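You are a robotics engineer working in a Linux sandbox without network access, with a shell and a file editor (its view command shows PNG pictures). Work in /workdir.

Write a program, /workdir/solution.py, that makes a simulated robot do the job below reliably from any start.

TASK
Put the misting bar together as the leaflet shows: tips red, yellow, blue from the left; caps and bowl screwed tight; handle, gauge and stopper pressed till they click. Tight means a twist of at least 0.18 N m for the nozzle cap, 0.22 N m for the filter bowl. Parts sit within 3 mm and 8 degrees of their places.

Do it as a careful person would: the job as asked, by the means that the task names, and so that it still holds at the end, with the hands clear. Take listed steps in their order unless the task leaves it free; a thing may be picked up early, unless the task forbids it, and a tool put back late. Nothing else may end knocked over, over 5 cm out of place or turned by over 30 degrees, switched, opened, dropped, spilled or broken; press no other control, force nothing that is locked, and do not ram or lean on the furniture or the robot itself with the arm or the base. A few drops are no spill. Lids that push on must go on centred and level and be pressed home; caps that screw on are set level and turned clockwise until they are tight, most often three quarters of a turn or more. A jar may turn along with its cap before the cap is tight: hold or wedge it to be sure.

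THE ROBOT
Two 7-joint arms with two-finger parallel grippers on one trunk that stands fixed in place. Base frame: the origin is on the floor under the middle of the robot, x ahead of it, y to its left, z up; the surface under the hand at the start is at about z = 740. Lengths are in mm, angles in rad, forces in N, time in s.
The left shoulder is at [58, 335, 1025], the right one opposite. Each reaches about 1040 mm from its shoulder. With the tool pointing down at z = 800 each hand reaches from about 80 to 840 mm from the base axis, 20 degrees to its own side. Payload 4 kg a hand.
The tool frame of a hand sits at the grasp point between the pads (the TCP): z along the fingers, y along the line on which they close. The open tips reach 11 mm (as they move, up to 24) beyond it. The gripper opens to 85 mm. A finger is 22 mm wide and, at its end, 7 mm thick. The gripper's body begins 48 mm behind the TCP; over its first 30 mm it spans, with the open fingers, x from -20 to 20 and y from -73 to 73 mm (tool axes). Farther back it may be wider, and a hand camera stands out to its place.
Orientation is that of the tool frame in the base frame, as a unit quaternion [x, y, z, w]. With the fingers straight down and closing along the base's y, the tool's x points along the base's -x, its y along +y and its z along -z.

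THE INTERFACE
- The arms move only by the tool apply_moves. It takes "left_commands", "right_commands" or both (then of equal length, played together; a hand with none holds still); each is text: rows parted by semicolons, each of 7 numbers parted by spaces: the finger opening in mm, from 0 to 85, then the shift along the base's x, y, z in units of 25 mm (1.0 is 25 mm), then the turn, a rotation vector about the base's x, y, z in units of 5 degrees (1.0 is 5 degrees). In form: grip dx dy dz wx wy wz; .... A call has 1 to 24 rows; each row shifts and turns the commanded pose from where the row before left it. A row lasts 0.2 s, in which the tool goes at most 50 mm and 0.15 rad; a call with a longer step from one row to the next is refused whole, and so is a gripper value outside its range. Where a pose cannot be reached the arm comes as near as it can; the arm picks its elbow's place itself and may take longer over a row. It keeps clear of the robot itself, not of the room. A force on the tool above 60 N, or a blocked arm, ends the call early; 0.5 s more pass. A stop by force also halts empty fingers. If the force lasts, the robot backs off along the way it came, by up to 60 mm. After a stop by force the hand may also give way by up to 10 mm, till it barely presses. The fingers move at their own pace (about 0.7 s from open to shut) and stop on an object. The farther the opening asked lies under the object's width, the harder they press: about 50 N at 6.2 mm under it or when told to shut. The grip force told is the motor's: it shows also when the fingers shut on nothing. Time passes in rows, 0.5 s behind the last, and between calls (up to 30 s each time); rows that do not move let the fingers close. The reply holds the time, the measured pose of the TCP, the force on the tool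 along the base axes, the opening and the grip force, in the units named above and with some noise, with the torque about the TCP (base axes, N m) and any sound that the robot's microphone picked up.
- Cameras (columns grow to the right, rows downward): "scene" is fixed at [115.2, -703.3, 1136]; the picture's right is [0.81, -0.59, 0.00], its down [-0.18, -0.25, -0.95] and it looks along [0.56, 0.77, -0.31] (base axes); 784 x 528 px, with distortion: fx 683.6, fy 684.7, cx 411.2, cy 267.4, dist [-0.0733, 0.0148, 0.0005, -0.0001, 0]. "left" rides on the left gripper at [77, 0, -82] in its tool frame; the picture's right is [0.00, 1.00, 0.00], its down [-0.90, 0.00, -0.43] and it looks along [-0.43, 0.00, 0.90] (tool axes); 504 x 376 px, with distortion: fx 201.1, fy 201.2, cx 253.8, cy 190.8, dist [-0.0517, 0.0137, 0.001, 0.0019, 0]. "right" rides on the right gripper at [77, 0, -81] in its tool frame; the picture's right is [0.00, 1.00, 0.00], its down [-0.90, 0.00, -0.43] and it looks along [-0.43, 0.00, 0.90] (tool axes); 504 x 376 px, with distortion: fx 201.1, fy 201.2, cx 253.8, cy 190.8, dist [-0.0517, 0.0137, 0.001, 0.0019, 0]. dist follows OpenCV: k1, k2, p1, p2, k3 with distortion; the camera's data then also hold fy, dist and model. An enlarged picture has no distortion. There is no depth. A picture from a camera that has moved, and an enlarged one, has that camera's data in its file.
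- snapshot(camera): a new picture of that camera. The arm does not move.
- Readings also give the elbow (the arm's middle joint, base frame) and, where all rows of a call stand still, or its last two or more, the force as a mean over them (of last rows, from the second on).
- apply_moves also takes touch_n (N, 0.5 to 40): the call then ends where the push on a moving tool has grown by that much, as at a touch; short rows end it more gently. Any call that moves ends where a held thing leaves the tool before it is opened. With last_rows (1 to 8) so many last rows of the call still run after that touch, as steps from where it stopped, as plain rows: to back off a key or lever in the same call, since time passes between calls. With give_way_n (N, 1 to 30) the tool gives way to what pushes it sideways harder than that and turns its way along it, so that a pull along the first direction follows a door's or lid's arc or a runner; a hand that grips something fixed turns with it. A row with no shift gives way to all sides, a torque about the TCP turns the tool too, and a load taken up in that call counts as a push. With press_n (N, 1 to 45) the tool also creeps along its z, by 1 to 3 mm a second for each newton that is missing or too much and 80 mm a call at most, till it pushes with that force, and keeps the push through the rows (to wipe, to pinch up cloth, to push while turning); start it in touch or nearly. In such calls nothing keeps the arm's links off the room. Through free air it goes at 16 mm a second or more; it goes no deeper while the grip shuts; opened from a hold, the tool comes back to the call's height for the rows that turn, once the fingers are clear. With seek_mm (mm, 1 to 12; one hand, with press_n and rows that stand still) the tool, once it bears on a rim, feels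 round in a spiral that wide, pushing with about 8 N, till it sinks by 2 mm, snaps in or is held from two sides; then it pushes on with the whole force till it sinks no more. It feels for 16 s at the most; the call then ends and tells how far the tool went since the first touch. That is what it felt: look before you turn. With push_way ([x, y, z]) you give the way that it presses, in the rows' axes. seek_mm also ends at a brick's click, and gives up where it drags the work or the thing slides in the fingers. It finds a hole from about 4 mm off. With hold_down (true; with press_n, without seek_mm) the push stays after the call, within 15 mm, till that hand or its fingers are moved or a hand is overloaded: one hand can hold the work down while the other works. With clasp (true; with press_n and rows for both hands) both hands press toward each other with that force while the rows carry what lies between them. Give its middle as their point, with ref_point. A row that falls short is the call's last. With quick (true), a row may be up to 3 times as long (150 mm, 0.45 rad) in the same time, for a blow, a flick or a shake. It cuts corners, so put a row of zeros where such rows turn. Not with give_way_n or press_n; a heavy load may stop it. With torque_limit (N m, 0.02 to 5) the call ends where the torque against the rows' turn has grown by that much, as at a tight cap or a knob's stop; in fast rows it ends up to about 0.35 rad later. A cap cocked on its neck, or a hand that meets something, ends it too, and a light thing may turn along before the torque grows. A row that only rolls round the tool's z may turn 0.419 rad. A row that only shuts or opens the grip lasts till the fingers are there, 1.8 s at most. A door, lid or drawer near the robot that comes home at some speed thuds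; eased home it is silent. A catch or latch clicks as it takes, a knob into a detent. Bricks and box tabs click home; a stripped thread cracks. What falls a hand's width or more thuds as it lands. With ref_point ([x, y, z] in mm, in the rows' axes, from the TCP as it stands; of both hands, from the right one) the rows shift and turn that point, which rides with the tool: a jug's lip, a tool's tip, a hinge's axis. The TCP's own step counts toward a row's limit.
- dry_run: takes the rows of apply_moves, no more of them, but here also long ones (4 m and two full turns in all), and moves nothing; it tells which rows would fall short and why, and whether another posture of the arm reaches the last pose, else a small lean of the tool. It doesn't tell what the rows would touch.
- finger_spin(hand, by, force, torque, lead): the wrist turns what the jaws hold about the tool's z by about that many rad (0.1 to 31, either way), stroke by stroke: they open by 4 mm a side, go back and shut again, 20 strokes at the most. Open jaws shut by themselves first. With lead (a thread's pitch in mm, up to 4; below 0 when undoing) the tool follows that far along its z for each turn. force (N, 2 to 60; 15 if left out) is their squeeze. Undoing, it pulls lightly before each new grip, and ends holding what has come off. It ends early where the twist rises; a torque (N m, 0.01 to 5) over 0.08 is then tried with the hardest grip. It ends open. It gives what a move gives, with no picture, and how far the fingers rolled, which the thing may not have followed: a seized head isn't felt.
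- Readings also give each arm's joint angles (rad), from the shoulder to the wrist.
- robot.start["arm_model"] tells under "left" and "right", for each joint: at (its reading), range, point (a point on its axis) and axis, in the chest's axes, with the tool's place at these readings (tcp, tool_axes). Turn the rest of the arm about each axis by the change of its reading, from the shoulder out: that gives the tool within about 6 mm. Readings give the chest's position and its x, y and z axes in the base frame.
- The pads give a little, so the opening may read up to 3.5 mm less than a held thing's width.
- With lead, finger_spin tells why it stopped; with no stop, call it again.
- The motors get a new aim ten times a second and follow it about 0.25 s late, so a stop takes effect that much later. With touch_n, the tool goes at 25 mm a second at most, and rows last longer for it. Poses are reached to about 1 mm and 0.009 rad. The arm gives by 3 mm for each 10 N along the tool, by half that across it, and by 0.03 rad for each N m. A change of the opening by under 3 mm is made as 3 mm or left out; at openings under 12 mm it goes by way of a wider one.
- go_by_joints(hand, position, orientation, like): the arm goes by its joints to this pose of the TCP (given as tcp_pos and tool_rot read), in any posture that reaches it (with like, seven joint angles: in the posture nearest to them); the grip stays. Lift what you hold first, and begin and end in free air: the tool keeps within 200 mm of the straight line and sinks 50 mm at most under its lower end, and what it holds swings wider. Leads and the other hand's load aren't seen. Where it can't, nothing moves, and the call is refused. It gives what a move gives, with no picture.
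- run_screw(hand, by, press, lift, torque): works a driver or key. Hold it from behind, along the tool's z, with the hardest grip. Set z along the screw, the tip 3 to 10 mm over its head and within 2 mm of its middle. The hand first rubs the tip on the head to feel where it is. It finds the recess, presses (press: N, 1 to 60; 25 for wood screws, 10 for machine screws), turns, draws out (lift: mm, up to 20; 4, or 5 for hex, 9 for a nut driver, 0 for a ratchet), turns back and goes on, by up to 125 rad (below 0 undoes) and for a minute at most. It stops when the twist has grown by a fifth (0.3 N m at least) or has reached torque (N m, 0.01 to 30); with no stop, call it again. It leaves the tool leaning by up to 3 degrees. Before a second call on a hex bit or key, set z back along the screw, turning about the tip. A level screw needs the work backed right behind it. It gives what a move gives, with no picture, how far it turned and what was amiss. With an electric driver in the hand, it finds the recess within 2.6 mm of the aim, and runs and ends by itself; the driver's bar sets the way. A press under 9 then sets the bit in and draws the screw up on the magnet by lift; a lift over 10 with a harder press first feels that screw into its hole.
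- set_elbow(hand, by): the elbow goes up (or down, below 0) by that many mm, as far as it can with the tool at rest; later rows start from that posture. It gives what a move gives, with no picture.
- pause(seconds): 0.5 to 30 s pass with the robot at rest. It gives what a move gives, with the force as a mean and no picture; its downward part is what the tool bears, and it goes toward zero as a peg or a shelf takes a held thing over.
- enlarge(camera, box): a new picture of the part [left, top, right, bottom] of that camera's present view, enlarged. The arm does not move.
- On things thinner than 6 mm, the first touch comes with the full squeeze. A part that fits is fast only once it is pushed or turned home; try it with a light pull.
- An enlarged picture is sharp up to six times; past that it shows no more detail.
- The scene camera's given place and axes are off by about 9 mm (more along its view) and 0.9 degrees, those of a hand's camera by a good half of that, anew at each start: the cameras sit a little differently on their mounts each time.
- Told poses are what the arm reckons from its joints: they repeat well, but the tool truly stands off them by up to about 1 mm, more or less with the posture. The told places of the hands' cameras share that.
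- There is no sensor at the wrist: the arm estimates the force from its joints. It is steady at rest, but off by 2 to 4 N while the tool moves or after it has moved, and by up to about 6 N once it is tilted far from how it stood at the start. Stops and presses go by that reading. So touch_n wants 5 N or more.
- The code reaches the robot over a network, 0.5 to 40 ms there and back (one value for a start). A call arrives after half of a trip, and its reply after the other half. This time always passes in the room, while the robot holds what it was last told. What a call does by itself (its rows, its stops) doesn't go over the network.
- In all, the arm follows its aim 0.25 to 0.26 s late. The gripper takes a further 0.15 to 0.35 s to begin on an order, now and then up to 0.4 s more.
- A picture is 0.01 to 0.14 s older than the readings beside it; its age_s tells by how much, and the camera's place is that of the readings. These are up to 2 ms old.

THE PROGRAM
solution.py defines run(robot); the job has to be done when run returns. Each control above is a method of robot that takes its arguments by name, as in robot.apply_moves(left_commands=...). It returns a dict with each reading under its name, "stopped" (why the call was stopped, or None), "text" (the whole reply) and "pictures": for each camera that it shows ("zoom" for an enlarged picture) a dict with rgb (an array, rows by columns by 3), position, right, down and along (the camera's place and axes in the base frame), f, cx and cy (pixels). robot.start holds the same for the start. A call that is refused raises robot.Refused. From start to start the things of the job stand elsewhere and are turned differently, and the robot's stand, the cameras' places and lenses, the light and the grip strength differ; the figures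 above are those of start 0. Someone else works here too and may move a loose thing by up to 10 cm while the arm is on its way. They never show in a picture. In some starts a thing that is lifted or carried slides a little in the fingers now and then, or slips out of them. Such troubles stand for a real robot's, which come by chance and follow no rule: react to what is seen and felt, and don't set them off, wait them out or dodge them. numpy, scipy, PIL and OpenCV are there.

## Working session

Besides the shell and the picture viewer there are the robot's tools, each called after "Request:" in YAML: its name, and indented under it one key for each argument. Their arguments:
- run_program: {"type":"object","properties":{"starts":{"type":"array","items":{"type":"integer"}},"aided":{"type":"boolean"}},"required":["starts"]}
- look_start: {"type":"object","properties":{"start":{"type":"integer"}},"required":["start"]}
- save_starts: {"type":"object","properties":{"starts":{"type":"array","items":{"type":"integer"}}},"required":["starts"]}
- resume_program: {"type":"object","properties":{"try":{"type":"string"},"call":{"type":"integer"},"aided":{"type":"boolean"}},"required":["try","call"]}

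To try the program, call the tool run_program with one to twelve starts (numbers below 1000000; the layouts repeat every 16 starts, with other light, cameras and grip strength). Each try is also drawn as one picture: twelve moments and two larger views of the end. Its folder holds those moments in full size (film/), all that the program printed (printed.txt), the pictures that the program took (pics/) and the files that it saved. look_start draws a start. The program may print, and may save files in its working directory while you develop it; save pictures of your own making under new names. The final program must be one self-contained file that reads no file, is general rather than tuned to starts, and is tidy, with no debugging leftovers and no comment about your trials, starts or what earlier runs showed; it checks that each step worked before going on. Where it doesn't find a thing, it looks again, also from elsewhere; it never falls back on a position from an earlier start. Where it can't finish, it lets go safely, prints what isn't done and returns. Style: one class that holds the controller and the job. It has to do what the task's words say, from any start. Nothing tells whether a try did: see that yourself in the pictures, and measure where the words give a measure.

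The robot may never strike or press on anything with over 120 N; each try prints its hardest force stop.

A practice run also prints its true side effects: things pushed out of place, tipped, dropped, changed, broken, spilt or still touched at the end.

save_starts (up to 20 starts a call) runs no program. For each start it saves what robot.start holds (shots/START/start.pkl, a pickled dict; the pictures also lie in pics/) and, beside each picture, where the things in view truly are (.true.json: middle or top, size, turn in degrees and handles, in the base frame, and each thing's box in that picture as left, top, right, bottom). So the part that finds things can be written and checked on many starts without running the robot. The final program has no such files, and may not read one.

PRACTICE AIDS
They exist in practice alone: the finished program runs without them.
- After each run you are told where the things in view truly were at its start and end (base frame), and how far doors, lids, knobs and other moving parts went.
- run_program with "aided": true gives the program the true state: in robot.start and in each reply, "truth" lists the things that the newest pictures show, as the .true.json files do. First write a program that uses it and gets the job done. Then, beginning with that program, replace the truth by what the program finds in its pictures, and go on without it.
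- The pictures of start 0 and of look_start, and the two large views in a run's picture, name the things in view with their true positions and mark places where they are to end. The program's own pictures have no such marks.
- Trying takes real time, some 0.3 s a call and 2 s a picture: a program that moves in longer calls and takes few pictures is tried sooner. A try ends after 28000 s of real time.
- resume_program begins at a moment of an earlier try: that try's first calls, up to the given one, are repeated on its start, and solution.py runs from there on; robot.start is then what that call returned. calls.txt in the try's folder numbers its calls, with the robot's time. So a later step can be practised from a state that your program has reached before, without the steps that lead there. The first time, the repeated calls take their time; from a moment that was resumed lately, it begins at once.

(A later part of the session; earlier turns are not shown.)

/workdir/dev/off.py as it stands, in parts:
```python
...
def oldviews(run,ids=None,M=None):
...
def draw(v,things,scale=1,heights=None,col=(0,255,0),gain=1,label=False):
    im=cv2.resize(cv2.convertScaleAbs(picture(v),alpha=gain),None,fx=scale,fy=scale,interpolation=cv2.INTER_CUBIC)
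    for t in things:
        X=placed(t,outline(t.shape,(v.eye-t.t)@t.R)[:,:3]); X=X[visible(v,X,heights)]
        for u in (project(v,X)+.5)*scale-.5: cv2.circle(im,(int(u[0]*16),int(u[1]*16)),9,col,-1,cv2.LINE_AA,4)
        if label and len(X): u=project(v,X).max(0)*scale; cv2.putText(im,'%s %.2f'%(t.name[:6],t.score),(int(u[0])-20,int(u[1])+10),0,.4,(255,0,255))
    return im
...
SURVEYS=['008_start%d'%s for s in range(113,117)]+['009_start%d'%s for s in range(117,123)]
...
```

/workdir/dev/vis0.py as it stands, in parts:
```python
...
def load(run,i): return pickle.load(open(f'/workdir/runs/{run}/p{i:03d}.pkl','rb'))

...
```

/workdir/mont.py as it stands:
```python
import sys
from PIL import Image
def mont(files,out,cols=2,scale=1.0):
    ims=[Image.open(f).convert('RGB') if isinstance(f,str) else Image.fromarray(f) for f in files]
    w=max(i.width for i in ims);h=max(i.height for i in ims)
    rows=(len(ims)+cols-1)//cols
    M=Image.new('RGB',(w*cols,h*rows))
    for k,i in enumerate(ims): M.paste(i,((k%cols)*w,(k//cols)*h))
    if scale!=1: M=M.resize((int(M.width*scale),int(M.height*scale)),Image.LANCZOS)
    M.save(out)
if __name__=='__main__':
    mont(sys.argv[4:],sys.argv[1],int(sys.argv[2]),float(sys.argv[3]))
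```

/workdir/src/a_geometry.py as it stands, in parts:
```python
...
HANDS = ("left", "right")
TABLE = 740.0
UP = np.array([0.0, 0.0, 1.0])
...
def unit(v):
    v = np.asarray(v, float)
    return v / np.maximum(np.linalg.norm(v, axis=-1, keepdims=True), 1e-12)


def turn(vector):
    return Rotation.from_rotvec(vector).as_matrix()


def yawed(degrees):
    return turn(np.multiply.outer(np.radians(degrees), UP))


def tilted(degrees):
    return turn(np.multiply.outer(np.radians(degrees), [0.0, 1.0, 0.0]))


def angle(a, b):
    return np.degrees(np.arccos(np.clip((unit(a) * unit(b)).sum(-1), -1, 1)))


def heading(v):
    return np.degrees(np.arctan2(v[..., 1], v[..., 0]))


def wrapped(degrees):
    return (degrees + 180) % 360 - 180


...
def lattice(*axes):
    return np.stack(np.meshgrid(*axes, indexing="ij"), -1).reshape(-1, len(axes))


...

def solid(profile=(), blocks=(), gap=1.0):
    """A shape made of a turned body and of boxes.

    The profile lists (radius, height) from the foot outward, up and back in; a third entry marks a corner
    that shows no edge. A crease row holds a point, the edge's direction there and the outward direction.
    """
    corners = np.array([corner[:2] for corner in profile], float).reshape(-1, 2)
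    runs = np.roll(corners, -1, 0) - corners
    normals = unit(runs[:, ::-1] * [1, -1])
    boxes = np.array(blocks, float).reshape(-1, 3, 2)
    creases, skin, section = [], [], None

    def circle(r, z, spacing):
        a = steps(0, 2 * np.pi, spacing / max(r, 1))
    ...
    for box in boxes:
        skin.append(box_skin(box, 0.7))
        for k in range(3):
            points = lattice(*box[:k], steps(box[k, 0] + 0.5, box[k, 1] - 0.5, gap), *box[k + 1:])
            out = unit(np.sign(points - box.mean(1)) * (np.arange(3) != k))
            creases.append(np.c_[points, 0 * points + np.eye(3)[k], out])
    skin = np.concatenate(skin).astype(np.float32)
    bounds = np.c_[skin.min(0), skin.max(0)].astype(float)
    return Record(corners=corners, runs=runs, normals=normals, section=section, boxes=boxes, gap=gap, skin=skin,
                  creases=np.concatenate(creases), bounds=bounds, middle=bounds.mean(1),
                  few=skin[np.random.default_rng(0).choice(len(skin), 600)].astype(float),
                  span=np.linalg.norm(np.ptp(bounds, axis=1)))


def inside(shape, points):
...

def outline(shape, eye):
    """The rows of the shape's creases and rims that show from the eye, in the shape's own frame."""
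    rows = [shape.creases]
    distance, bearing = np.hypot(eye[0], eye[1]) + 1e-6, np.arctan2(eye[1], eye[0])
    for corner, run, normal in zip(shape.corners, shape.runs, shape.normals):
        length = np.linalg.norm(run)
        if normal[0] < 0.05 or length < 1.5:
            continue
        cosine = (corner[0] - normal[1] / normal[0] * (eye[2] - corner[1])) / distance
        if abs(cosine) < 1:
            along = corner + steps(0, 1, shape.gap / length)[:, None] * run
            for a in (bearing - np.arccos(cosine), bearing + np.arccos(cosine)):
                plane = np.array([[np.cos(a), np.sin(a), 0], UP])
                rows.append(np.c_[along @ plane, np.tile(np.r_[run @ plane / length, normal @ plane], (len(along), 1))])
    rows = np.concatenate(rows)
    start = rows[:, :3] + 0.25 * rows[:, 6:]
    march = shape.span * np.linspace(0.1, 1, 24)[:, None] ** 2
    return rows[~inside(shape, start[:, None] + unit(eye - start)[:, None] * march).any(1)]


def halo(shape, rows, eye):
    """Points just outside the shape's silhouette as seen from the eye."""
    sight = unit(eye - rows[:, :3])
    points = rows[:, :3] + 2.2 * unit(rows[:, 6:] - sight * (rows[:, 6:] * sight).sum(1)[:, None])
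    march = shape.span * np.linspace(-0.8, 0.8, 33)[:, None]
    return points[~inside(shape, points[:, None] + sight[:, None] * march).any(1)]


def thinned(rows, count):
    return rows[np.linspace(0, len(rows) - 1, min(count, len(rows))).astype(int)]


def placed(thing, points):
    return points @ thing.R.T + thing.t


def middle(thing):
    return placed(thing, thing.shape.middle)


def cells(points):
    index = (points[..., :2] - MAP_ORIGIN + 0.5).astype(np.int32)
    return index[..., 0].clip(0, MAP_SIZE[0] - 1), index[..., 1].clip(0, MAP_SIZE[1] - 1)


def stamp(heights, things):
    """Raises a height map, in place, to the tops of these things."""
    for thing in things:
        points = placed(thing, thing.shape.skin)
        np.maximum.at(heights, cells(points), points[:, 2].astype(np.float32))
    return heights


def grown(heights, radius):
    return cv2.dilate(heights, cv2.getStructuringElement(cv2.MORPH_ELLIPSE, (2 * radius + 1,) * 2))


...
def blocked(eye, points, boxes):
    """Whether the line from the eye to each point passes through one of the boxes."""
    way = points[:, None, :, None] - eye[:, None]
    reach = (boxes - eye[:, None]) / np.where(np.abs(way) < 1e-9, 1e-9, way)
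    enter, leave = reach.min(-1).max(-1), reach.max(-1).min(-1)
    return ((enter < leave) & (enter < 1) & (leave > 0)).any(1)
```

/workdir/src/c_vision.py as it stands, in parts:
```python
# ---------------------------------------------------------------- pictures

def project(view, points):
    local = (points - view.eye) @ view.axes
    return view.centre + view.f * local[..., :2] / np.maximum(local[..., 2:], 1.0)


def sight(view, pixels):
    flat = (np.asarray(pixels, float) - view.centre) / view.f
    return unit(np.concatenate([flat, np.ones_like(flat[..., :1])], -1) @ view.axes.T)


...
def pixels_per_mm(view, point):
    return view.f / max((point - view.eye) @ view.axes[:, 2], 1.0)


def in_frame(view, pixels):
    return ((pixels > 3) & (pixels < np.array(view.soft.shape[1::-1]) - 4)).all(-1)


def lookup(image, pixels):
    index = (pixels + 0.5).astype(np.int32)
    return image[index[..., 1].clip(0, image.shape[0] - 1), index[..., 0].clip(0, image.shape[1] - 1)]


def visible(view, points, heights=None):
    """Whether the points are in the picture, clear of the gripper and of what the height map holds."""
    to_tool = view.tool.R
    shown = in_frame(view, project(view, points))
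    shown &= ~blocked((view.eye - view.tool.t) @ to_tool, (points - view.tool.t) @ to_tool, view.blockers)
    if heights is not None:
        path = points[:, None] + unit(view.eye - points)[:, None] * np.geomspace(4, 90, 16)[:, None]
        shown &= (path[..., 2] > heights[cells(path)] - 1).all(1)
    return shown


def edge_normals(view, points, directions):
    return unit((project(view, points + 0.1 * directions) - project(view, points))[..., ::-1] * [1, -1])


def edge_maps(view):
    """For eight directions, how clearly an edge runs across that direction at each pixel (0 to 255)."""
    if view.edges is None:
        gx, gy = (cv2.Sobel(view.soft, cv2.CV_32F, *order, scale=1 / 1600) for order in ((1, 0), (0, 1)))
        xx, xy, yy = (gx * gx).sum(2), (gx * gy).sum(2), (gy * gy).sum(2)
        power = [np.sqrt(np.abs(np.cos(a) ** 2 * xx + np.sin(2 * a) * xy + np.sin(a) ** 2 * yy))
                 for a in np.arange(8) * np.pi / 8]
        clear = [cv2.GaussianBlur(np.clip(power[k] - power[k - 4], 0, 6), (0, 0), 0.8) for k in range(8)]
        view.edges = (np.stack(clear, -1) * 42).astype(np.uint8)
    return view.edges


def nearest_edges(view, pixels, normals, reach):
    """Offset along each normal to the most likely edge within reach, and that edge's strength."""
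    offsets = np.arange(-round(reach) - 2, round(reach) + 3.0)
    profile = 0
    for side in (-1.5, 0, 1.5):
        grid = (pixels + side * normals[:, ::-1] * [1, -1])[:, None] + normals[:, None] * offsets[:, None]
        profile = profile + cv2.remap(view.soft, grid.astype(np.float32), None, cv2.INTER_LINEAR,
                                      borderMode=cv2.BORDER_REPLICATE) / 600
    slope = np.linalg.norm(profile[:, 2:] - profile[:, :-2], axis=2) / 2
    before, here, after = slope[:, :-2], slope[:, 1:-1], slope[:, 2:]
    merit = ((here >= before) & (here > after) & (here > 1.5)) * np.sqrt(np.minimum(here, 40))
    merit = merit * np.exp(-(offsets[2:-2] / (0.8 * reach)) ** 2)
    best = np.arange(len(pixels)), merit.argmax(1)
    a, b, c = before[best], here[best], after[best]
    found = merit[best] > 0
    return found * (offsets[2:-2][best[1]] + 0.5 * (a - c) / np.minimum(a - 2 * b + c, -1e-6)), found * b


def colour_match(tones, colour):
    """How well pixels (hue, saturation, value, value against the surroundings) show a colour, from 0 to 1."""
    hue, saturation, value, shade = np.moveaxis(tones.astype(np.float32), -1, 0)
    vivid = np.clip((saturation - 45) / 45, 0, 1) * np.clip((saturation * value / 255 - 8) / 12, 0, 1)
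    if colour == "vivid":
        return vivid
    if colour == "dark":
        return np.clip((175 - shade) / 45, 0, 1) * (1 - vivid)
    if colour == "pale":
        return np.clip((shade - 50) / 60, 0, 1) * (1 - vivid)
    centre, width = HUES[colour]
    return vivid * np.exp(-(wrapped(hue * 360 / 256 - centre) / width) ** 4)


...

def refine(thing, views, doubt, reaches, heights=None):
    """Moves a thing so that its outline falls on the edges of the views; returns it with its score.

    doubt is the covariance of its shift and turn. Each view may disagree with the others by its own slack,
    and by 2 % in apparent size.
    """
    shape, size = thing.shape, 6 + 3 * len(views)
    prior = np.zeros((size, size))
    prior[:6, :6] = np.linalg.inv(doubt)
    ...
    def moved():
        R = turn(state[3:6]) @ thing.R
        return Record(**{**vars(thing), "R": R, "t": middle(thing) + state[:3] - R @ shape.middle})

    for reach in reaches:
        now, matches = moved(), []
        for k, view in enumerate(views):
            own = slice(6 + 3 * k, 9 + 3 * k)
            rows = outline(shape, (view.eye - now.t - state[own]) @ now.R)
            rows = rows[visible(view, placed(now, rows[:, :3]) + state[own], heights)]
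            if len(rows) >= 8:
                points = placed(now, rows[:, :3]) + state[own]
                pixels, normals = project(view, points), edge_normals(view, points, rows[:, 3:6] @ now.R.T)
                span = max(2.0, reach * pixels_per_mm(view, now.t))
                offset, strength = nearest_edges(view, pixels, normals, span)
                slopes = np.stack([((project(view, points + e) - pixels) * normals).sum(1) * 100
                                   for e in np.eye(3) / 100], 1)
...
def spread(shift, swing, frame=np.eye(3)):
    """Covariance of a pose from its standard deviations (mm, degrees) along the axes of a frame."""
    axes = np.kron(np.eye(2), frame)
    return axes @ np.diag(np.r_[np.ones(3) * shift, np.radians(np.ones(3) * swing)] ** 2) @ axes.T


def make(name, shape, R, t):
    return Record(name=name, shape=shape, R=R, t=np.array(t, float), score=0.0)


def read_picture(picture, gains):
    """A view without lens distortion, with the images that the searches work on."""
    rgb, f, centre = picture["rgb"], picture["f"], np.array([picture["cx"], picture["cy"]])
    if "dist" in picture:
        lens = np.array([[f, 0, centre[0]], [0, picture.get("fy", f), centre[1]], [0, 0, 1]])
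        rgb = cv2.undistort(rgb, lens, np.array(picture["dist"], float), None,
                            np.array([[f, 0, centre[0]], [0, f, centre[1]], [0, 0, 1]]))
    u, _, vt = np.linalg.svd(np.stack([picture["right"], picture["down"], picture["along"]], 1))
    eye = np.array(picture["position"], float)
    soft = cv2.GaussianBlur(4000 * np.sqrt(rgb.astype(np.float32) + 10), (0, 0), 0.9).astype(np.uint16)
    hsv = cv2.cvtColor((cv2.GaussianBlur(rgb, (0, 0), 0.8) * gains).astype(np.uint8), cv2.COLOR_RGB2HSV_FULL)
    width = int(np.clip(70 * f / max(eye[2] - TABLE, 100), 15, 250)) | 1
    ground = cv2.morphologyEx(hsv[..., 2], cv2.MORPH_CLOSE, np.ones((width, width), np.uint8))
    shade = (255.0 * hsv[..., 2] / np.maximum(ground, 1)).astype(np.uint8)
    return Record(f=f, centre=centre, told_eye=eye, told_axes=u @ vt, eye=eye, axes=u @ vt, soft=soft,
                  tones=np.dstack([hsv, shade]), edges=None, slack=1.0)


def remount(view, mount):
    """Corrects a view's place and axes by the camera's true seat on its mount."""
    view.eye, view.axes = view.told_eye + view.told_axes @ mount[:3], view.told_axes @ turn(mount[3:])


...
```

View /workdir/v/a.png

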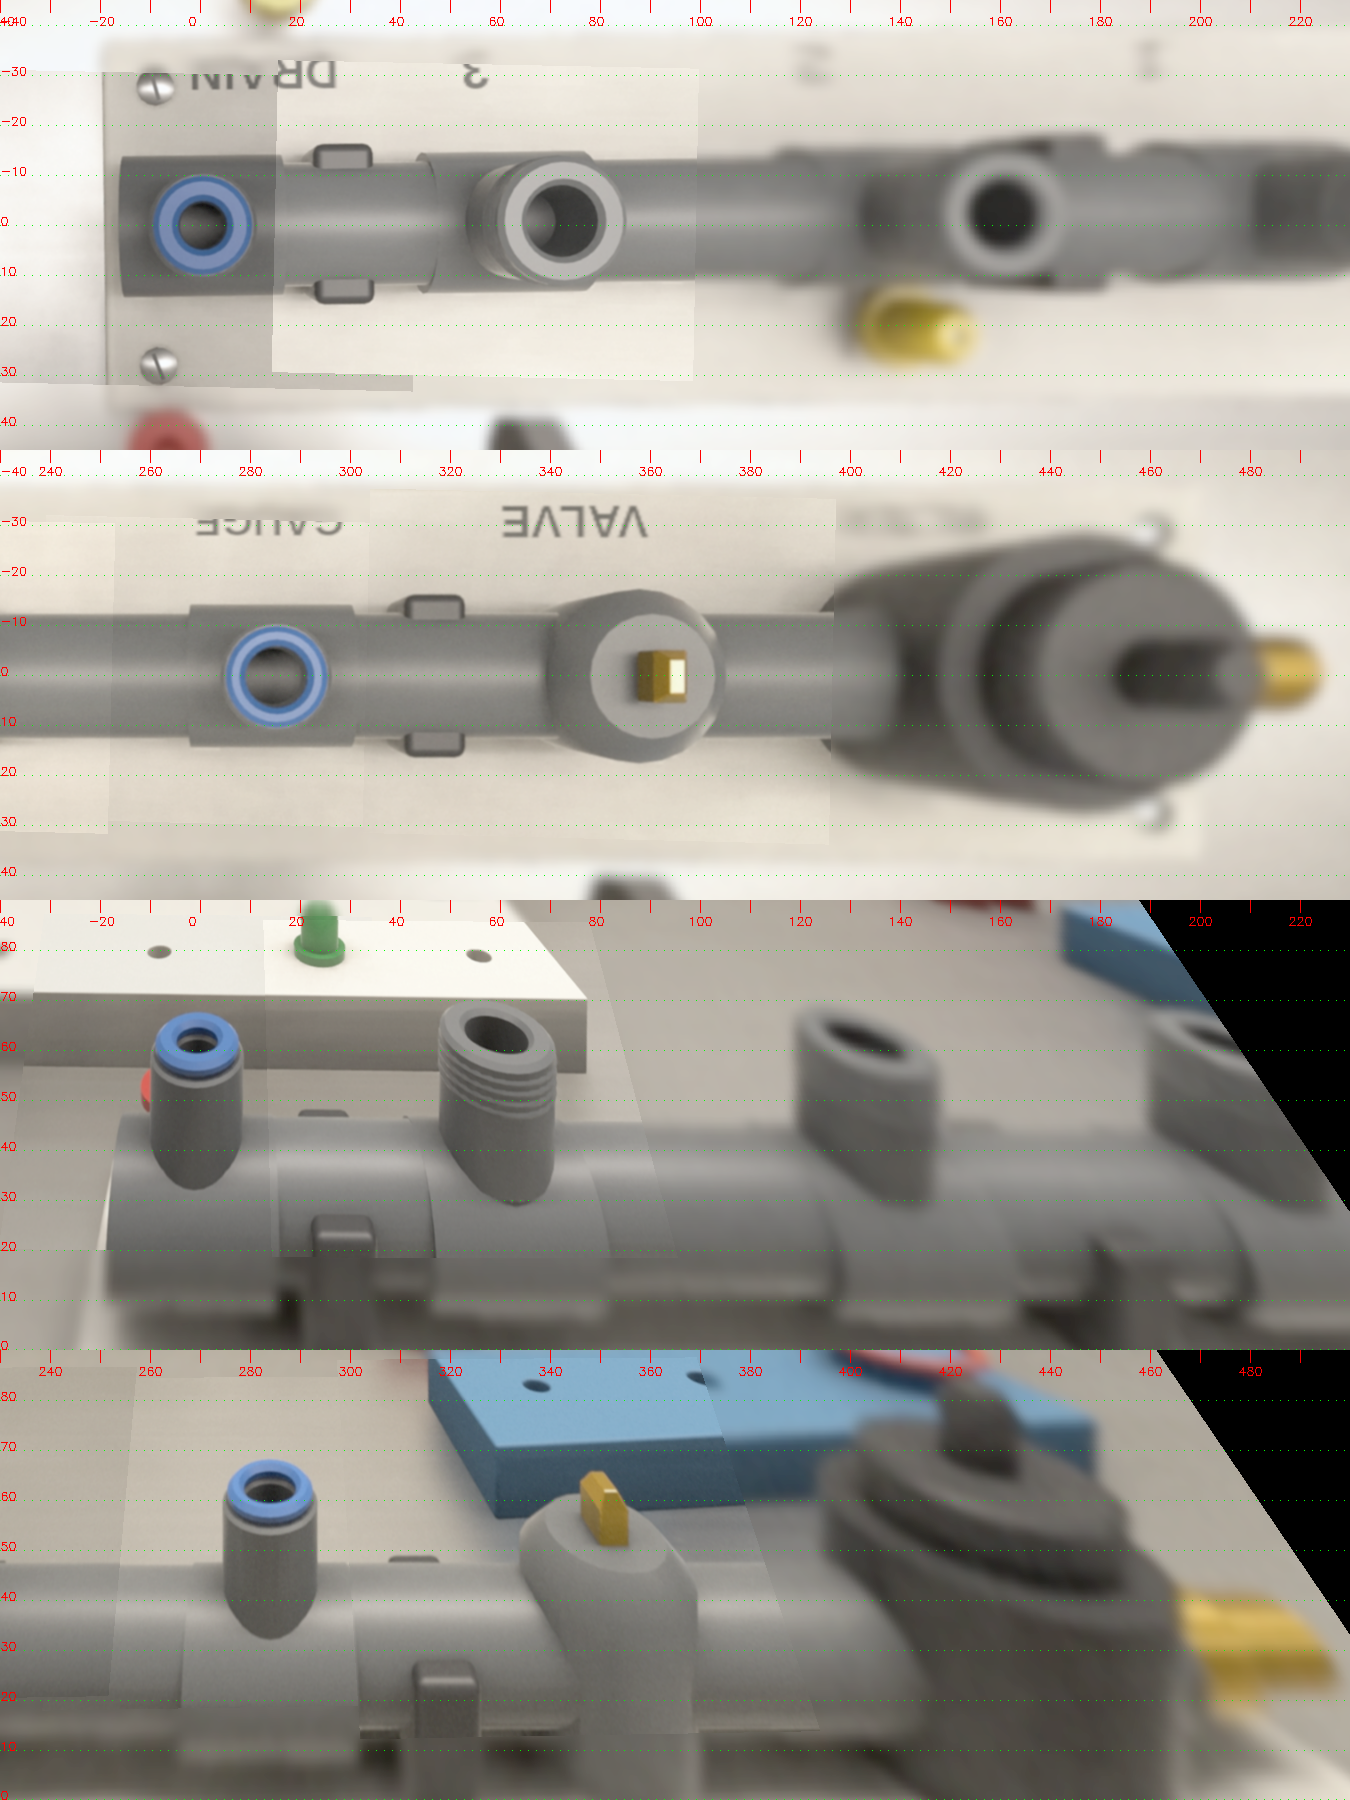

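```bash
cd /workdir; python3 - <<'E'
import re
a=open('src/a_geometry.py').read()
a=a.replace('''def solid(profile=(), blocks=(), gap=1.0):
    """A shape made of a turned body and of boxes.

    The profile lists (radius, height) from the foot outward, up and back in; a third entry marks a corner
    that shows no edge. A crease row holds a point, the edge's direction there and the outward direction.
    """''','''def solid(profile=(), blocks=(), gap=1.0, colour=None, tinted=(-1, 300)):
    """A shape made of a turned body and of boxes, with its colour over the range of heights tinted.

    The profile lists (radius, height) from the foot outward, up and back in; a third entry marks a corner
    that shows no edge. A crease row holds a point, the edge's direction there and the outward direction.
    """''')
a=a.replace('''    return Record(corners=corners, runs=runs, normals=normals, section=section, boxes=boxes, gap=gap, skin=skin,
                  creases=np.concatenate(creases), bounds=bounds, middle=bounds.mean(1),
                  few=skin[np.random.default_rng(0).choice(len(skin), 600)].astype(float),
                  span=np.linalg.norm(np.ptp(bounds, axis=1)))
''','''    few = skin[np.random.default_rng(0).choice(len(skin), 800)].astype(float)
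    tint = few[(few[:, 2] > tinted[0]) & (few[:, 2] < tinted[1])][:50]
    return Record(corners=corners, runs=runs, normals=normals, section=section, boxes=boxes, gap=gap, skin=skin,
                  creases=np.concatenate(creases), bounds=bounds, middle=bounds.mean(1), few=few, colour=colour,
                  tint=tint - unit(tint * [1, 1, 0]), span=np.linalg.norm(np.ptp(bounds, axis=1)))
''')
open('src/a_geometry.py','w').write(a)
E
cat > src/b_models.py <<'E'
# ---------------------------------------------------------------- the things of the job

def kind(shape, grips=(), rests=(0, 180, 90), count=1, seat=0.0, mouth=0.0):
    """A kind of part.

    A grip is (width, from height, to height) and, on a part that isn't round, the bearing of the hand; rests
    are the tilts it can lie at; seat is the height of its foot over the table when it is set in, and mouth
    that at which the foot meets its place.
    """
    return Record(shape=shape, grips=grips, rests=rests, count=count, seat=seat, mouth=mouth,
                  round=shape.section is not None)


def spray_tip(colour):
    shape = solid([(0, 0), (2, 0), (2.9, 3.4), (2.9, 6.3, 0), (8.9, 6.3), (8.9, 9.2), (6.6, 9.2, 0), (6.6, 21.5),
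                   (4, 24), (0, 24)], colour=colour, tinted=(6, 23))
    return kind(shape, [(13.1, 9.2, 21.5)], (0, 180, 102), seat=70, mouth=76)


KINDS = {
    "strainer": kind(solid([(0, 0), (3.4, 0), (4.9, 2.2), (4.9, 18.6, 0), (8.55, 18.6), (8.55, 27.1), (7.75, 27.9),
                            (4.7, 27.9), (3.9, 27.1), (3.9, 18.6, 0), (0, 18.6)], colour="brass", tinted=(19, 28)),
                     [(17.0, 18.6, 27.6)], (0, 180, 78), count=3, seat=48, mouth=66),
    "red tip": spray_tip("red"),
    "yellow tip": spray_tip("yellow"),
    "blue tip": spray_tip("blue"),
    "green tip": spray_tip("green"),
    "cap": kind(solid([(11.5, 0), (16.15, 0), (16.15, 24), (15.2, 24.8), (7.7, 24.8), (6.9, 24), (6.9, 20, 0),
                       (11.5, 20, 0)], gap=1.5, colour="dark"),
                [(32.5, 1, 24)], count=3, seat=64, mouth=94),
    "ring": kind(solid([(19.35, 1), (20.35, 0), (23.3, 0), (24.3, 1), (24.3, 3), (23.3, 4), (20.35, 4), (19.35, 3)],
                       gap=3, colour="red", tinted=(3.9, 5)), rests=(0,), seat=56),
    "cartridge": kind(solid([(6.4, 0), (13.7, 0), (13.7, 2.4), (13.4, 2.5, 0), (13.4, 55.5, 0), (13.7, 55.6),
                             (13.7, 57.4), (13.1, 58), (6.8, 58), (6.4, 57.6)], gap=1.8, colour="dark"),
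                      [(26.7, 20, 57.5)], (0, 90), seat=68, mouth=85.5),
    "bowl": kind(solid([(21.3, 0), (24, 0), (25, 1), (25, 15.9), (23.1, 15.9, 0), (23.1, 75.5), (0, 75.5),
                        (0, 73, 0), (21.3, 73, 0)], gap=2.5, colour="blue", tinted=(0.5, 15.5)),
                 [(46.2, 28, 74)], (91, 0, 180), seat=66, mouth=126),
    "handle": kind(solid(blocks=[[(-7.8, 7.8), (-9.8, 9.8), (0, 15.3)], [(-3.7, 3.7), (9.8, 25.6), (3.5, 19)],
                                 [(-3.7, 3.7), (-25.6, -9.8), (3.5, 19)]], gap=1.3, colour="red", tinted=(2, 17)),
                   [(15.7, 0, 15.3, 90), (51.2, 3.5, 19, 0)], seat=55, mouth=63.5),
    "stopper": kind(solid([(0, 0), (2.3, 0), (3.9, 2.7), (3.9, 16, 0), (7.35, 16), (7.35, 30.4), (5.8, 32), (0, 32)],
                          colour="orange", tinted=(2, 31)),
                    [(14.8, 16, 30.5)], (90, 180, 0), seat=49, mouth=64.3),
    "gauge": kind(solid([(0, 0), (3.2, 0), (4.65, 2.8), (4.65, 24.8, 0), (21, 24.8), (21, 42), (18.9, 42), (0, 42)],
                        gap=1.8, colour="pale", tinted=(25, 43)),
                  [(41.2, 25, 42)], (0, 180, 57), seat=49, mouth=64.3),
}

# Hue and half width of each colour, in degrees.
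HUES = {"red": (2, 16), "orange": (23, 12), "brass": (41, 15), "yellow": (50, 14), "green": (125, 45),
        "blue": (218, 28)}


def port(radius, flat, bore, top, wall, colour=None):
    """The top of a tube that stands on the bar."""
    return solid([(bore, top - wall, 0), (radius, top - wall, 0), (radius, top - 1), (radius - 1, top), (flat, top),
                  (bore, top - 1)], colour=colour, tinted=(top - 1, top + 1))


def rod(radius, start, end):
    return solid([(0, start), (radius, start), (radius, end), (0, end)], gap=50)


# The bar's frame: the origin on the table under the drain, y along the bar toward the filter.
NOZZLE = port(11, 7, 6, 66, 9)
STATIONS = {
    "drain": (0.0, port(8.45, 5.1, 4.1, 64.3, 2.5, "blue")),
    "nozzle 3": (60.0, NOZZLE),
    "nozzle 2": (135.5, NOZZLE),
    "nozzle 1": (211.0, NOZZLE),
    "gauge": (284.0, port(8.45, 6.15, 5.1, 64.3, 2.5, "blue")),
    "valve": (351.0, solid(blocks=[[(-4.45, 4.45), (-2.74, 2.74), (53.5, 60.2)],
                                   [(-2.84, 2.84), (-1.21, 1.21), (60.2, 63.5)]], gap=0.6)),
    "filter": (426.0, solid([(0, 20), (24.9, 20, 0), (24.9, 55.7), (19.2, 55.7, 0), (19.2, 66.5), (17.7, 68),
                             (5.8, 68, 0), (5.8, 82), (3.7, 85.5), (0, 85.5)], gap=1.5)),
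}
PIPE_HEIGHT = 30.5
PIPES = [rod(12, -16, 426), rod(9, 426, 490)] + [rod(14, s - 16, s + 16) for s in (0, 60, 135.5, 211, 284)]
VALVE_BODY = solid([(0, 20), (16, 20), (16, 47), (11, 53.5), (0, 53.5)], gap=50)
BOARD = solid(blocks=[[(-40, 40), (-23, 487), (0, 12)]] + [[(-16, 16), (s - 6, s + 6), (12, 36)]
                                                            for s in (30, 173.3, 317.5)], gap=50)
WHITE_TRAY = solid(blocks=[[(-50, 50), (-105, 105), (0, 18)]], gap=4, colour="pale")
BLUE_TRAY = solid([(0, 23), (20.5, 23, 0), (20.5, 34, 0), (17.3, 34, 0), (17.3, 36, 0), (0, 36)],
                  [[(-35, 35), (-173, 37), (0, 23)]], gap=4, colour="blue")
LEAFLET = solid(blocks=[[(0, 2), (-220, 220), (0, 290)]], gap=8, colour="pale")
LEAFLET_LEAN = 22


E
python3 - <<'E'
c=open('/workdir/src/c_vision.py').read()
c=c.replace('np.geomspace(4, 90, 16)','np.geomspace(4, 260, 20)')
old=c[c.index('def edge_maps'):c.index('def nearest_edges')]
new='''def edge_maps(view):
    """For eight directions, how clearly an edge runs across that direction (0 to 255), at about a pixel a mm."""
    if view.edges is None:
        small = cv2.resize(view.soft, None, fx=view.shrink, fy=view.shrink, interpolation=cv2.INTER_AREA)
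        gx, gy = (cv2.Sobel(small, cv2.CV_32F, *order, scale=1 / 1600) for order in ((1, 0), (0, 1)))
        xx, xy, yy = (gx * gx).sum(2), (gx * gy).sum(2), (gy * gy).sum(2)
        power = [np.sqrt(np.abs(np.cos(a) ** 2 * xx + np.sin(2 * a) * xy + np.sin(a) ** 2 * yy))
                 for a in np.arange(8) * np.pi / 8]
        clear = [cv2.GaussianBlur(np.clip(power[k] - power[k - 4], 0, 6), (0, 0), 0.8) for k in range(8)]
        view.edges = (np.stack(clear, -1) * 42).astype(np.uint8)
    return view.edges


'''
c=c.replace(old,new)
old=c[c.index('def colour_match'):c.index('def refine')]
new='''def colour_map(view, colour):
    """How well each pixel shows a colour, from 0 to 255."""
    if colour not in view.colours:
        hue, saturation, value, shade = cv2.split(view.tones)
        level = np.arange(256, dtype=np.float32)
        match = np.clip((level - 45) / 45, 0, 1)[saturation]
        match *= np.clip((level - 8) / 12, 0, 1)[cv2.multiply(saturation, value, scale=1 / 255)]
        if colour == "dark":
            match = np.clip((175 - level) / 45, 0, 1)[shade] * (1 - match)
        elif colour == "pale":
            match = np.clip((level - 50) / 60, 0, 1)[shade] * (1 - match)
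        else:
            match *= np.exp(-(wrapped(level * 360 / 256 - HUES[colour][0]) / HUES[colour][1]) ** 4)[hue]
        view.colours[colour] = (255 * match).astype(np.uint8)
    return view.colours[colour]


def agreement(view, thing, shifts, heights=None, sharp=False):
    """How well the picture shows the thing at each shift of its place, and how much of it is in sight.

    Edges count where the outline says they are; a colour must fill the thing and end at its silhouette.
    """
    shape, centre = thing.shape, shifts.mean(0)
    eye = (view.eye - thing.t - centre) @ thing.R
    rows = outline(shape, eye, 400 if sharp else 70)
    samples = [rows[:, :3]] + ([shape.tint, halo(shape, thinned(rows, 60), eye)] if shape.colour else [])
    points = placed(thing, np.concatenate(samples))
    role = np.repeat(np.arange(len(samples)), [len(sample) for sample in samples])
    shown = visible(view, points + centre, heights)
    edge = shown & (role == 0)
    if edge.sum() < 8:
        return np.zeros(len(shifts)), 0.0

    def pixels(chosen):
        return project(view, points[chosen] + shifts[:, None])

    normals = edge_normals(view, points[edge] + centre, rows[edge[:len(rows)], 3:6] @ thing.R.T)
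    if sharp:
        slack = max(1.2, 0.5 * pixels_per_mm(view, thing.t))
        offset, strength = nearest_edges(view, pixels(edge)[0], normals, 2 * slack)
        score = np.mean(np.minimum(strength / 5, 1) * np.exp(-(offset / slack) ** 2), keepdims=True)
    else:
        direction = np.round(heading(normals) / 22.5).astype(int) % 8
        where = pixels(edge)
        score = (lookup(edge_maps(view), (where + 0.5) * view.shrink - 0.5, direction) * in_frame(view, where))
        score = score.mean(1) / 255
    if shape.colour:
        filled, spilt = (lookup(colour_map(view, shape.colour), pixels(chosen)).sum(1) / (255 * max(chosen.sum(), 1))
                         for chosen in (shown & (role == 1), shown & (role == 2)))
        score = 0.6 * score + 0.4 * (score * filled if shape.colour == "pale" else filled * (1 - spilt))
    return score, edge.sum() / len(rows)


'''
c=c.replace(old,new)
c=c.replace('''def lookup(image, pixels):
    index = (pixels + 0.5).astype(np.int32)
    return image[index[..., 1].clip(0, image.shape[0] - 1), index[..., 0].clip(0, image.shape[1] - 1)]
''','''def lookup(image, pixels, *layer):
    index = (pixels + 0.5).astype(np.int32)
    return image[(index[..., 1].clip(0, image.shape[0] - 1), index[..., 0].clip(0, image.shape[1] - 1), *layer)]
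''')
c=c.replace('''    return ((pixels > 3) & (pixels < np.array(view.soft.shape[1::-1]) - 4)).all(-1)''','''    x, y = pixels[..., 0], pixels[..., 1]
    return (x > 3) & (y > 3) & (x < view.soft.shape[1] - 4) & (y < view.soft.shape[0] - 4)''')
c=c.replace('''    to_tool = view.tool.R
    shown = in_frame(view, project(view, points))
    shown &= ~blocked((view.eye - view.tool.t) @ to_tool, (points - view.tool.t) @ to_tool, view.blockers)
    if heights is not None:
        path = points[:, None] + unit(view.eye - points)[:, None] * np.geomspace(4, 260, 20)[:, None]
        shown &= (path[..., 2] > heights[cells(path)] - 1).all(1)
    return shown
''','''    shown = in_frame(view, project(view, points))
    points, tool = points[shown], view.tool
    clear = ~blocked((view.eye - tool.t) @ tool.R, (points - tool.t) @ tool.R, view.blockers)
    if heights is not None:
        path = points[:, None] + unit(view.eye - points)[:, None] * SIGHT_STEPS
        clear &= (path[..., 2] > heights[cells(path)] - 1).all(1)
    shown[shown] = clear
    return shown
''')
c=c.replace('''# ---------------------------------------------------------------- pictures

''','''# ---------------------------------------------------------------- pictures

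SIGHT_STEPS = np.geomspace(4, 260, 20)[:, None]


''')
c=c.replace('''rows = outline(shape, (view.eye - now.t - state[own]) @ now.R)''','''rows = outline(shape, (view.eye - now.t - state[own]) @ now.R, 400)''')
c=c.replace('''    width = int(np.clip(70 * f / max(eye[2] - TABLE, 100), 15, 250)) | 1
    ground = cv2.morphologyEx(hsv[..., 2], cv2.MORPH_CLOSE, np.ones((width, width), np.uint8))''','''    scale = f / max(eye[2] - TABLE, 100)
    width = int(np.clip(70 * scale, 15, 250)) | 1
    ground = cv2.morphologyEx(hsv[..., 2], cv2.MORPH_CLOSE, np.ones((width, width), np.uint8))''')
c=c.replace("tones=np.dstack([hsv, shade]), edges=None, slack=1.0)","tones=np.dstack([hsv, shade]), shrink=min(1.0, 1.3 / scale), edges=None, colours={}, slack=1.0)")
open('/workdir/src/c_vision.py','w').write(c)
a=open('/workdir/src/a_geometry.py').read()
a=a.replace('''def outline(shape, eye):
    """The rows of the shape's creases and rims that show from the eye, in the shape's own frame."""''','''def outline(shape, eye, count):
    """Up to count rows of the shape's creases and rims that show from the eye, in the shape's own frame."""''')
a=a.replace('''    rows = np.concatenate(rows)
    start =''','''    rows = thinned(np.concatenate(rows), 2 * count)
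    start =''')
a=a.replace('''    return rows[~inside(shape, start[:, None] + unit(eye - start)[:, None] * march).any(1)]''','''    return thinned(rows[~inside(shape, start[:, None] + unit(eye - start)[:, None] * march).any(1)], count)''')
a=a.replace('''    way = points[:, None, :, None] - eye[:, None]
    reach = (boxes - eye[:, None]) / np.where(np.abs(way) < 1e-9, 1e-9, way)
    enter, leave = reach.min(-1).max(-1), reach.max(-1).min(-1)
    return ((enter < leave) & (enter < 1) & (leave > 0)).any(1)
''','''    enter, leave = 0.0, 1.0
    for k in range(3):
        first, second = (boxes[:, k].T - eye[k])[..., None] / (points[:, k] - eye[k] + 1e-9)
        enter, leave = np.maximum(enter, np.minimum(first, second)), np.minimum(leave, np.maximum(first, second))
    return (enter < leave).any(0)
''')
open('/workdir/src/a_geometry.py','w').write(a)
E
sed -i 's/outline(t.shape,(v.eye-t.t)@t.R)/outline(t.shape,(v.eye-t.t)@t.R,400)/' dev/off.py
cat > src/d_search.py <<'E'
# ---------------------------------------------------------------- finding things

PLAN_X, PLAN_Y = np.arange(200.0, 1130, 3), np.arange(-720.0, 800, 3)


def plan_maps(views, colours, level, heights=None):
    """For each colour, how strongly the views show it over each cell of the table, at the heights in level."""
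    grid = np.c_[lattice(PLAN_X, PLAN_Y), np.broadcast_to(level, len(PLAN_X) * len(PLAN_Y))]
    total, count = np.zeros((len(colours), len(grid)), np.float32), np.zeros(len(grid), np.float32)
    for view in views:
        shown = visible(view, grid, heights)
        pixels = project(view, grid[shown])
        count[shown] += 1
        for layer, colour in zip(total, colours):
            layer[shown] += (lookup(edge_maps(view), (pixels + 0.5) * view.shrink - 0.5).max(1) if colour == "pale"
                             else lookup(colour_map(view, colour), pixels)) / 255
    return dict(zip(colours, (total / np.maximum(count, 1)).reshape(-1, len(PLAN_X), len(PLAN_Y))))


def peaks(plan, size, count):
    """Places of the strongest patches of about that size in a map, leaving out broad areas."""
    plan = cv2.morphologyEx(plan, cv2.MORPH_TOPHAT, np.ones((19, 19), np.uint8))
    plan = cv2.GaussianBlur(plan, (0, 0), size / 9) - cv2.GaussianBlur(plan, (0, 0), size / 3)
    rows, columns = np.nonzero((plan == grown(plan, 5)) & (plan > 0.025))
    best = np.argsort(-plan[rows, columns])[:count]
    return np.c_[PLAN_X[rows[best]], PLAN_Y[columns[best]]]


def flat_shifts(reach, gap):
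    side = np.arange(-round(reach / gap), round(reach / gap) + 1) * gap
    return lattice(side, side, [0.0])


def best_views(views, thing, count, heights=None):
    """The views that show the thing best, from different directions."""
    points, centre = placed(thing, thing.shape.few[:40]), middle(thing)
    merits = np.array([visible(view, points, heights).mean() ** 2 * np.sqrt(pixels_per_mm(view, centre))
                       for view in views])
    ways, chosen = np.array([view.eye - centre for view in views]), []
    while len(chosen) < count and merits.max() > 0.1:
        chosen.append(views[merits.argmax()])
        merits = merits * (angle(ways, ways[merits.argmax()]) > 5)
    return chosen


def sweep(things, views, shifts, heights=None):
    """Each of these guesses at its best shift, best first."""
    side, results = round(len(shifts) ** 0.5), []
    for thing in things:
        marks = [agreement(view, thing, shifts, heights) for view in views]
        weights = np.array([shown ** 2 for _, shown in marks])
        exact = np.array([score for score, _ in marks], np.float32)
        loose = np.array([cv2.dilate(score.reshape(side, side), np.ones((3, 3))).ravel() for score in exact])
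        total = weights @ (exact + loose) / (2 * max(weights.sum(), 0.3))
        results.append(make(thing.name, thing.shape, thing.R, thing.t + shifts[total.argmax()]))
        results[-1].score = total.max()
    return sorted(results, key=lambda thing: -thing.score)


def station(bar, name):
    along, shape = STATIONS[name]
    return make(name, shape, bar.R, placed(bar, np.array([0, along, 0])))


def bar_pieces(bar):
    lying = bar.R @ turn([-np.pi / 2, 0, 0])
    return ([station(bar, name) for name in STATIONS] + [make("board", BOARD, bar.R, bar.t)]
            + [make("pipe", pipe, lying, bar.t + PIPE_HEIGHT * UP) for pipe in PIPES]
            + [make("valve", VALVE_BODY, bar.R, station(bar, "valve").t)])


def find_bar(views):
    """The bar, known by its two blue fittings on a dark pipe; None if the views don't show it."""
    spots = peaks(plan_maps(views, ["blue"], TABLE + 64)["blue"], 16, 12)
    dark = plan_maps(views, ["dark"], TABLE + 38)["dark"]
    strips = lattice([0.0, -32, 32], np.arange(0.0, 440, 5), [0.0])
    best, best_score = None, 0.3
    for drain in spots:
        for gauge in spots[np.abs(np.linalg.norm(spots - drain, axis=1) - STATIONS["gauge"][0]) < 18]:
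            bar = Record(R=yawed(heading(gauge - drain) - 90), t=np.r_[drain, TABLE])
            pipe, *sides = lookup(dark, (placed(bar, strips)[:, 1::-1] - [PLAN_Y[0], PLAN_X[0]]) / 3).reshape(3, -1)
            score = np.mean(pipe - np.mean(sides, 0))
            if score > best_score:
                best, best_score = bar, score
    return best


def port_marks(views, bar, names, reach):
    """Where the views show the tops of these stations, as (view, point in the bar's frame, pixel)."""
    marks = []
    for view in views:
        for name in names:
            guess = station(bar, name)
            if visible(view, placed(guess, guess.shape.few[:40])).all():
                found = refine(sweep([guess], [view], flat_shifts(reach, 1))[0], [view], spread([2, 2, 0.01], 0.01),
                               (1.5, 1, 0.7))
                top = np.array([0, 0, KINDS["ring"].seat + 8])
                if found.score > 0.45:
                    marks.append((view, top + [0, STATIONS[name][0], 0],
                                  project(view, placed(found, top) + found.offsets[0])))
    return marks


def calibrate(marks, bar):
    """The bar's pose and the seat of each camera on its mount that explain the marks best."""
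    eyes, axes = (np.array([getattr(view, key) for view, _, _ in marks]) for key in ("told_eye", "told_axes"))
    hands = np.array([HANDS.index(view.hand) for view, _, _ in marks])
    points = np.array([point for _, point, _ in marks])
    rays = np.array([(pixel - view.centre) / view.f for view, _, pixel in marks])
    # The bar's shift and turn; then for each hand its camera's shift and turn, and the error of its told place.
    scales = np.r_[50, 50, 10, np.tile([4, 4, 4, 0.012, 0.012, 0.012, 0.7, 0.7, 0.7], 2)]

    def unpack(x):
        x = x * scales
        return Record(R=yawed(x[2]) @ bar.R, t=bar.t + [x[0], x[1], 0]), x[3:].reshape(2, 9)

    def misfits(x):
        pose, own = unpack(x)
        own = own[hands]
        local = np.einsum("ni,nij->nj", placed(pose, points) - eyes - own[:, 6:], axes) - own[:, :3]
        local = np.einsum("ni,nij->nj", local, turn(own[:, 3:6]))
        error = (local[:, :2] - rays * local[:, 2:]) / (local[:, 2:] / 400)
        return np.r_[(error / (1 + (error ** 2).sum(1, keepdims=True) / 4) ** 0.3).ravel(), x]

    pose, own = unpack(least_squares(misfits, np.zeros(len(scales))).x)
    return pose, dict(zip(HANDS, own[:, :6]))


E
cat > t17.py <<'E'
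exec(open('dev/off.py').read())
ims=[];out={}
for run in SURVEYS:
    vs,T=oldviews(run); tiles=[v for v in vs if v.f>300]
    t0=time.time(); bar=find_bar(tiles); t1=time.time()
    if bar is None: print(run,'no bar'); continue
    for names,reach in ((('drain','gauge','filter'),16),(STATIONS,3)):
        marks=port_marks(tiles,bar,names,reach); bar,M=calibrate(marks,bar)
        for v in vs: remount(v,M[v.hand])
        e=np.array([np.linalg.norm(project(v,placed(bar,p))-u)/pixels_per_mm(v,placed(bar,p)) for v,p,u in marks])
        print(run,'%.1f %.1f'%(t1-t0,time.time()-t1),bar.t,'%.1f'%(heading(bar.R[:,1])-90),len(marks),'err',np.percentile(e,[50,90,100]),M['left'][:3],np.degrees(M['left'][3:]),M['right'][:3],np.degrees(M['right'][3:]))
    out[run]=(bar,M)
pickle.dump(out,open('v/cal.pkl','wb'))
E
python3 t17.py
```

```text
008_start113 0.6 0.5 [ 719.52 -262.54  740.  ] 13.0 15 err [0.27 0.61 0.87] [ 1.5   2.95 -8.25] [-0.08  0.49  0.22] [-1.53  1.41  1.21] [-0.19  0.21  0.03]
008_start113 0.6 0.7 [ 719.05 -262.28  740.  ] 12.9 33 err [0.28 0.58 0.97] [ 1.99  3.   -8.37] [-0.04  0.46  0.26] [-2.    1.02  1.38] [-0.18  0.29  0.06]
008_start114 0.7 0.4 [ 544.07 -363.41  740.  ] -10.1 11 err [0.25 0.58 0.69] [-0.12  2.19 -6.21] [-0.1   0.21  0.35] [ 0.15  3.25 -3.85] [-0.49 -0.84 -0.11]
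008_start114 0.7 0.6 [ 542.38 -363.45  740.  ] -10.1 31 err [0.34 0.64 0.99] [ 0.29  1.6  -6.84] [0.02 0.14 0.37] [-0.22  5.15 -5.27] [ 0.03 -0.82 -0.06]
008_start115 0.7 0.5 [ 613.69 -222.74  740.  ] -1.7 14 err [0.23 0.43 0.54] [-1.83 -1.03 -0.12] [-0.26  0.32  0.39] [ 1.81  0.33 -0.12] [-0.16  0.21 -0.12]
008_start115 0.7 0.7 [ 613.48 -222.13  740.  ] -1.7 36 err [0.35 0.63 0.89] [-1.89 -2.21 -0.45] [-0.39  0.4   0.41] [ 1.9   0.14 -0.37] [-0.15  0.23 -0.15]
008_start116 0.7 0.3 [ 537.23 -203.49  740.  ] 0.3 10 err [0.27 0.44 0.63] [ 2.78  2.37 -1.01] [-0.32  0.54 -0.63] [-2.72 -2.94  2.32] [ 0.43 -0.85 -0.11]
008_start116 0.7 0.5 [ 537.74 -203.15  740.  ] 0.3 25 err [0.38 0.63 0.84] [ 2.28  3.18 -1.47] [-0.24  0.65 -0.62] [-2.27 -3.6   2.47] [ 0.28 -0.89 -0.12]
009_start117 0.5 0.4 [ 632.92 -209.31  740.  ] 7.7 14 err [0.3  0.89 2.29] [ 4.47  3.57 -7.82] [-0.84 -0.19  0.01] [-4.45  2.04 -4.63] [-0.75 -0.27 -0.34]
009_start117 0.5 0.7 [ 631.91 -208.87  740.  ] 7.8 35 err [0.36 0.71 0.92] [  4.61   6.63 -10.48] [-0.23 -0.1  -0.07] [-4.72  3.2  -4.82] [-0.45 -0.2  -0.39]
009_start118 0.5 0.4 [ 647.99 -252.88  740.  ] 6.8 14 err [0.23 0.41 0.67] [ 2.79 -0.1   0.96] [-0.02  0.16 -0.27] [-2.72 -1.59  2.62] [ 0.24 -0.42  0.13]
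009_start118 0.5 0.6 [ 647.94 -253.25  740.  ] 6.8 34 err [0.29 0.71 0.97] [3.74 0.73 1.92] [ 0.12 -0.03 -0.26] [-3.65 -1.59  1.91] [ 0.29 -0.42  0.13]
009_start119 0.6 0.4 [ 618.44 -332.1   740.  ] 5.4 14 err [0.26 0.68 0.76] [1.05 1.89 0.55] [-0.28 -0.09  0.17] [-0.93  1.39 -7.03] [-0.55 -0.09  0.55]
009_start119 0.6 0.6 [ 618.81 -331.79  740.  ] 5.4 38 err [0.39 0.77 1.22] [1.28 2.62 0.25] [-0.25 -0.06  0.2 ] [-1.17  0.26 -7.23] [-0.73 -0.09  0.57]
009_start120 0.5 0.3 [ 553.77 -242.76  740.  ] -4.7 12 err [0.25 0.42 0.47] [-0.02 -0.51 -1.06] [-0.18 -0.01  0.09] [ 0.04 -0.42  3.14] [ 0.01 -0.24 -0.07]
009_start120 0.5 0.5 [ 554.34 -242.6   740.  ] -4.7 29 err [0.32 0.64 0.7 ] [-0.33  0.22 -1.89] [-0.12  0.09  0.06] [ 0.27 -0.22  3.1 ] [-0.   -0.29 -0.05]
009_start121 0.5 0.4 [706.95 -99.81 740.  ] 12.9 12 err [0.19 0.56 0.64] [ 1.52  1.51 -1.21] [-0.16 -0.21  0.38] [-1.54  1.4  -4.1 ] [-0.54 -0.06 -0.15]
009_start121 0.5 0.6 [706.27 -99.77 740.  ] 12.8 35 err [0.34 0.7  0.96] [ 1.97  1.8  -1.41] [-0.04 -0.26  0.41] [-2.05  0.64 -4.35] [-0.58 -0.02 -0.16]
009_start122 0.5 0.4 [637.34  -3.9  740.  ] 10.3 14 err [0.19 0.46 1.36] [-0.81 -0.69 -3.69] [ 0.3  -0.42  0.45] [0.7  2.58 0.46] [-0.13 -0.27 -0.7 ]
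009_start122 0.5 0.6 [635.42  -3.99 740.  ] 10.2 34 err [0.33 0.81 1.22] [-0.86 -1.04 -4.63] [ 0.48 -0.44  0.46] [ 0.61  3.54 -0.58] [ 0.19 -0.32 -0.8 ]
```

```bash
cd /workdir; cat >> src/d_search.py <<'E'
def find_behind(views, bar, name, shape, lean, depths, heights):
    """A tray or the leaflet; they stand behind the bar and roughly in line with it."""
    ground = lattice(np.arange(depths[0] + 24, depths[1], 48.0), np.arange(-100, 560, 48.0), [0.0])
    best = make(name, shape, bar.R, bar.t)
    for spot in placed(bar, ground):
        guesses = [make(name, shape, bar.R @ yawed(yaw) @ tilted(lean), spot) for yaw in range(-9, 10, 3)]
        best = max(best, sweep(guesses, best_views(views, guesses[3], 2), flat_shifts(24, 4), heights)[0],
                   key=lambda thing: thing.score)
    return best


E
cat > t18.py <<'E'
exec(open('dev/off.py').read())
C=pickle.load(open('v/cal.pkl','rb')); ims=[]
for run in SURVEYS[:6]:
    bar,M=C[run]; vs,T=oldviews(run,None,M); wide=[v for v in vs if v.f<300]; tiles=[v for v in vs if v.f>300]
    H=stamp(np.full(MAP_SIZE,TABLE,np.float32),bar_pieces(bar)); th=[]
    for n,s,l,d in(('white',WHITE_TRAY,0,(60,200)),('blue',BLUE_TRAY,0,(60,200)),('leaf',LEAFLET,22,(180,380))):
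        t0=time.time(); t=find_behind(wide,bar,n,s,l,d,H); th.append(t)
        print(run,n,'%.1f'%(time.time()-t0),'%.2f'%t.score,(t.t-bar.t)@bar.R,'%.1f'%heading((bar.R.T@t.R)[:,0]))
    ims+=[draw(wide[k],th,1.0) for k in(2,4,5)]
mont(ims,'v/a.png',3)
E
python3 t18.py
```

```text
008_start113 white 1.3 0.79 [129.89   4.69   0.  ] 0.0
008_start113 blue 1.2 0.86 [112.82 463.99   0.  ] 6.0
008_start113 leaf 1.0 0.77 [295.21 233.     0.  ] -0.0
008_start114 white 1.3 0.76 [110.21   4.33   0.  ] 0.0
008_start114 blue 1.9 0.84 [145.66 394.61   0.  ] 9.0
008_start114 leaf 1.0 0.76 [286.34 221.39   0.  ] 0.0
008_start115 white 1.2 0.79 [120.71  19.66   0.  ] -3.0
008_start115 blue 1.5 0.83 [128.59 503.89   0.  ] 0.0
008_start115 leaf 1.3 0.69 [287.3  163.63   0.  ] -0.0
008_start116 white 1.7 0.78 [132.05   4.     0.  ] 0.0
008_start116 blue 1.4 0.83 [ 99.98 519.9    0.  ] 6.0
008_start116 leaf 1.5 0.72 [263.93 223.93   0.  ] 3.0
009_start117 white 1.5 0.79 [130.74  16.36   0.  ] -0.0
009_start117 blue 1.9 0.47 [148.39 477.8    0.  ] -9.0
009_start117 leaf 1.7 0.73 [323.06 305.08   0.  ] -3.0
009_start118 white 1.5 0.80 [181.42   7.92   0.  ] 6.0
009_start118 blue 1.6 0.81 [106.7  497.47   0.  ] 6.0
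009_start118 leaf 1.6 0.71 [262.5  270.66   0.  ] 0.0
```

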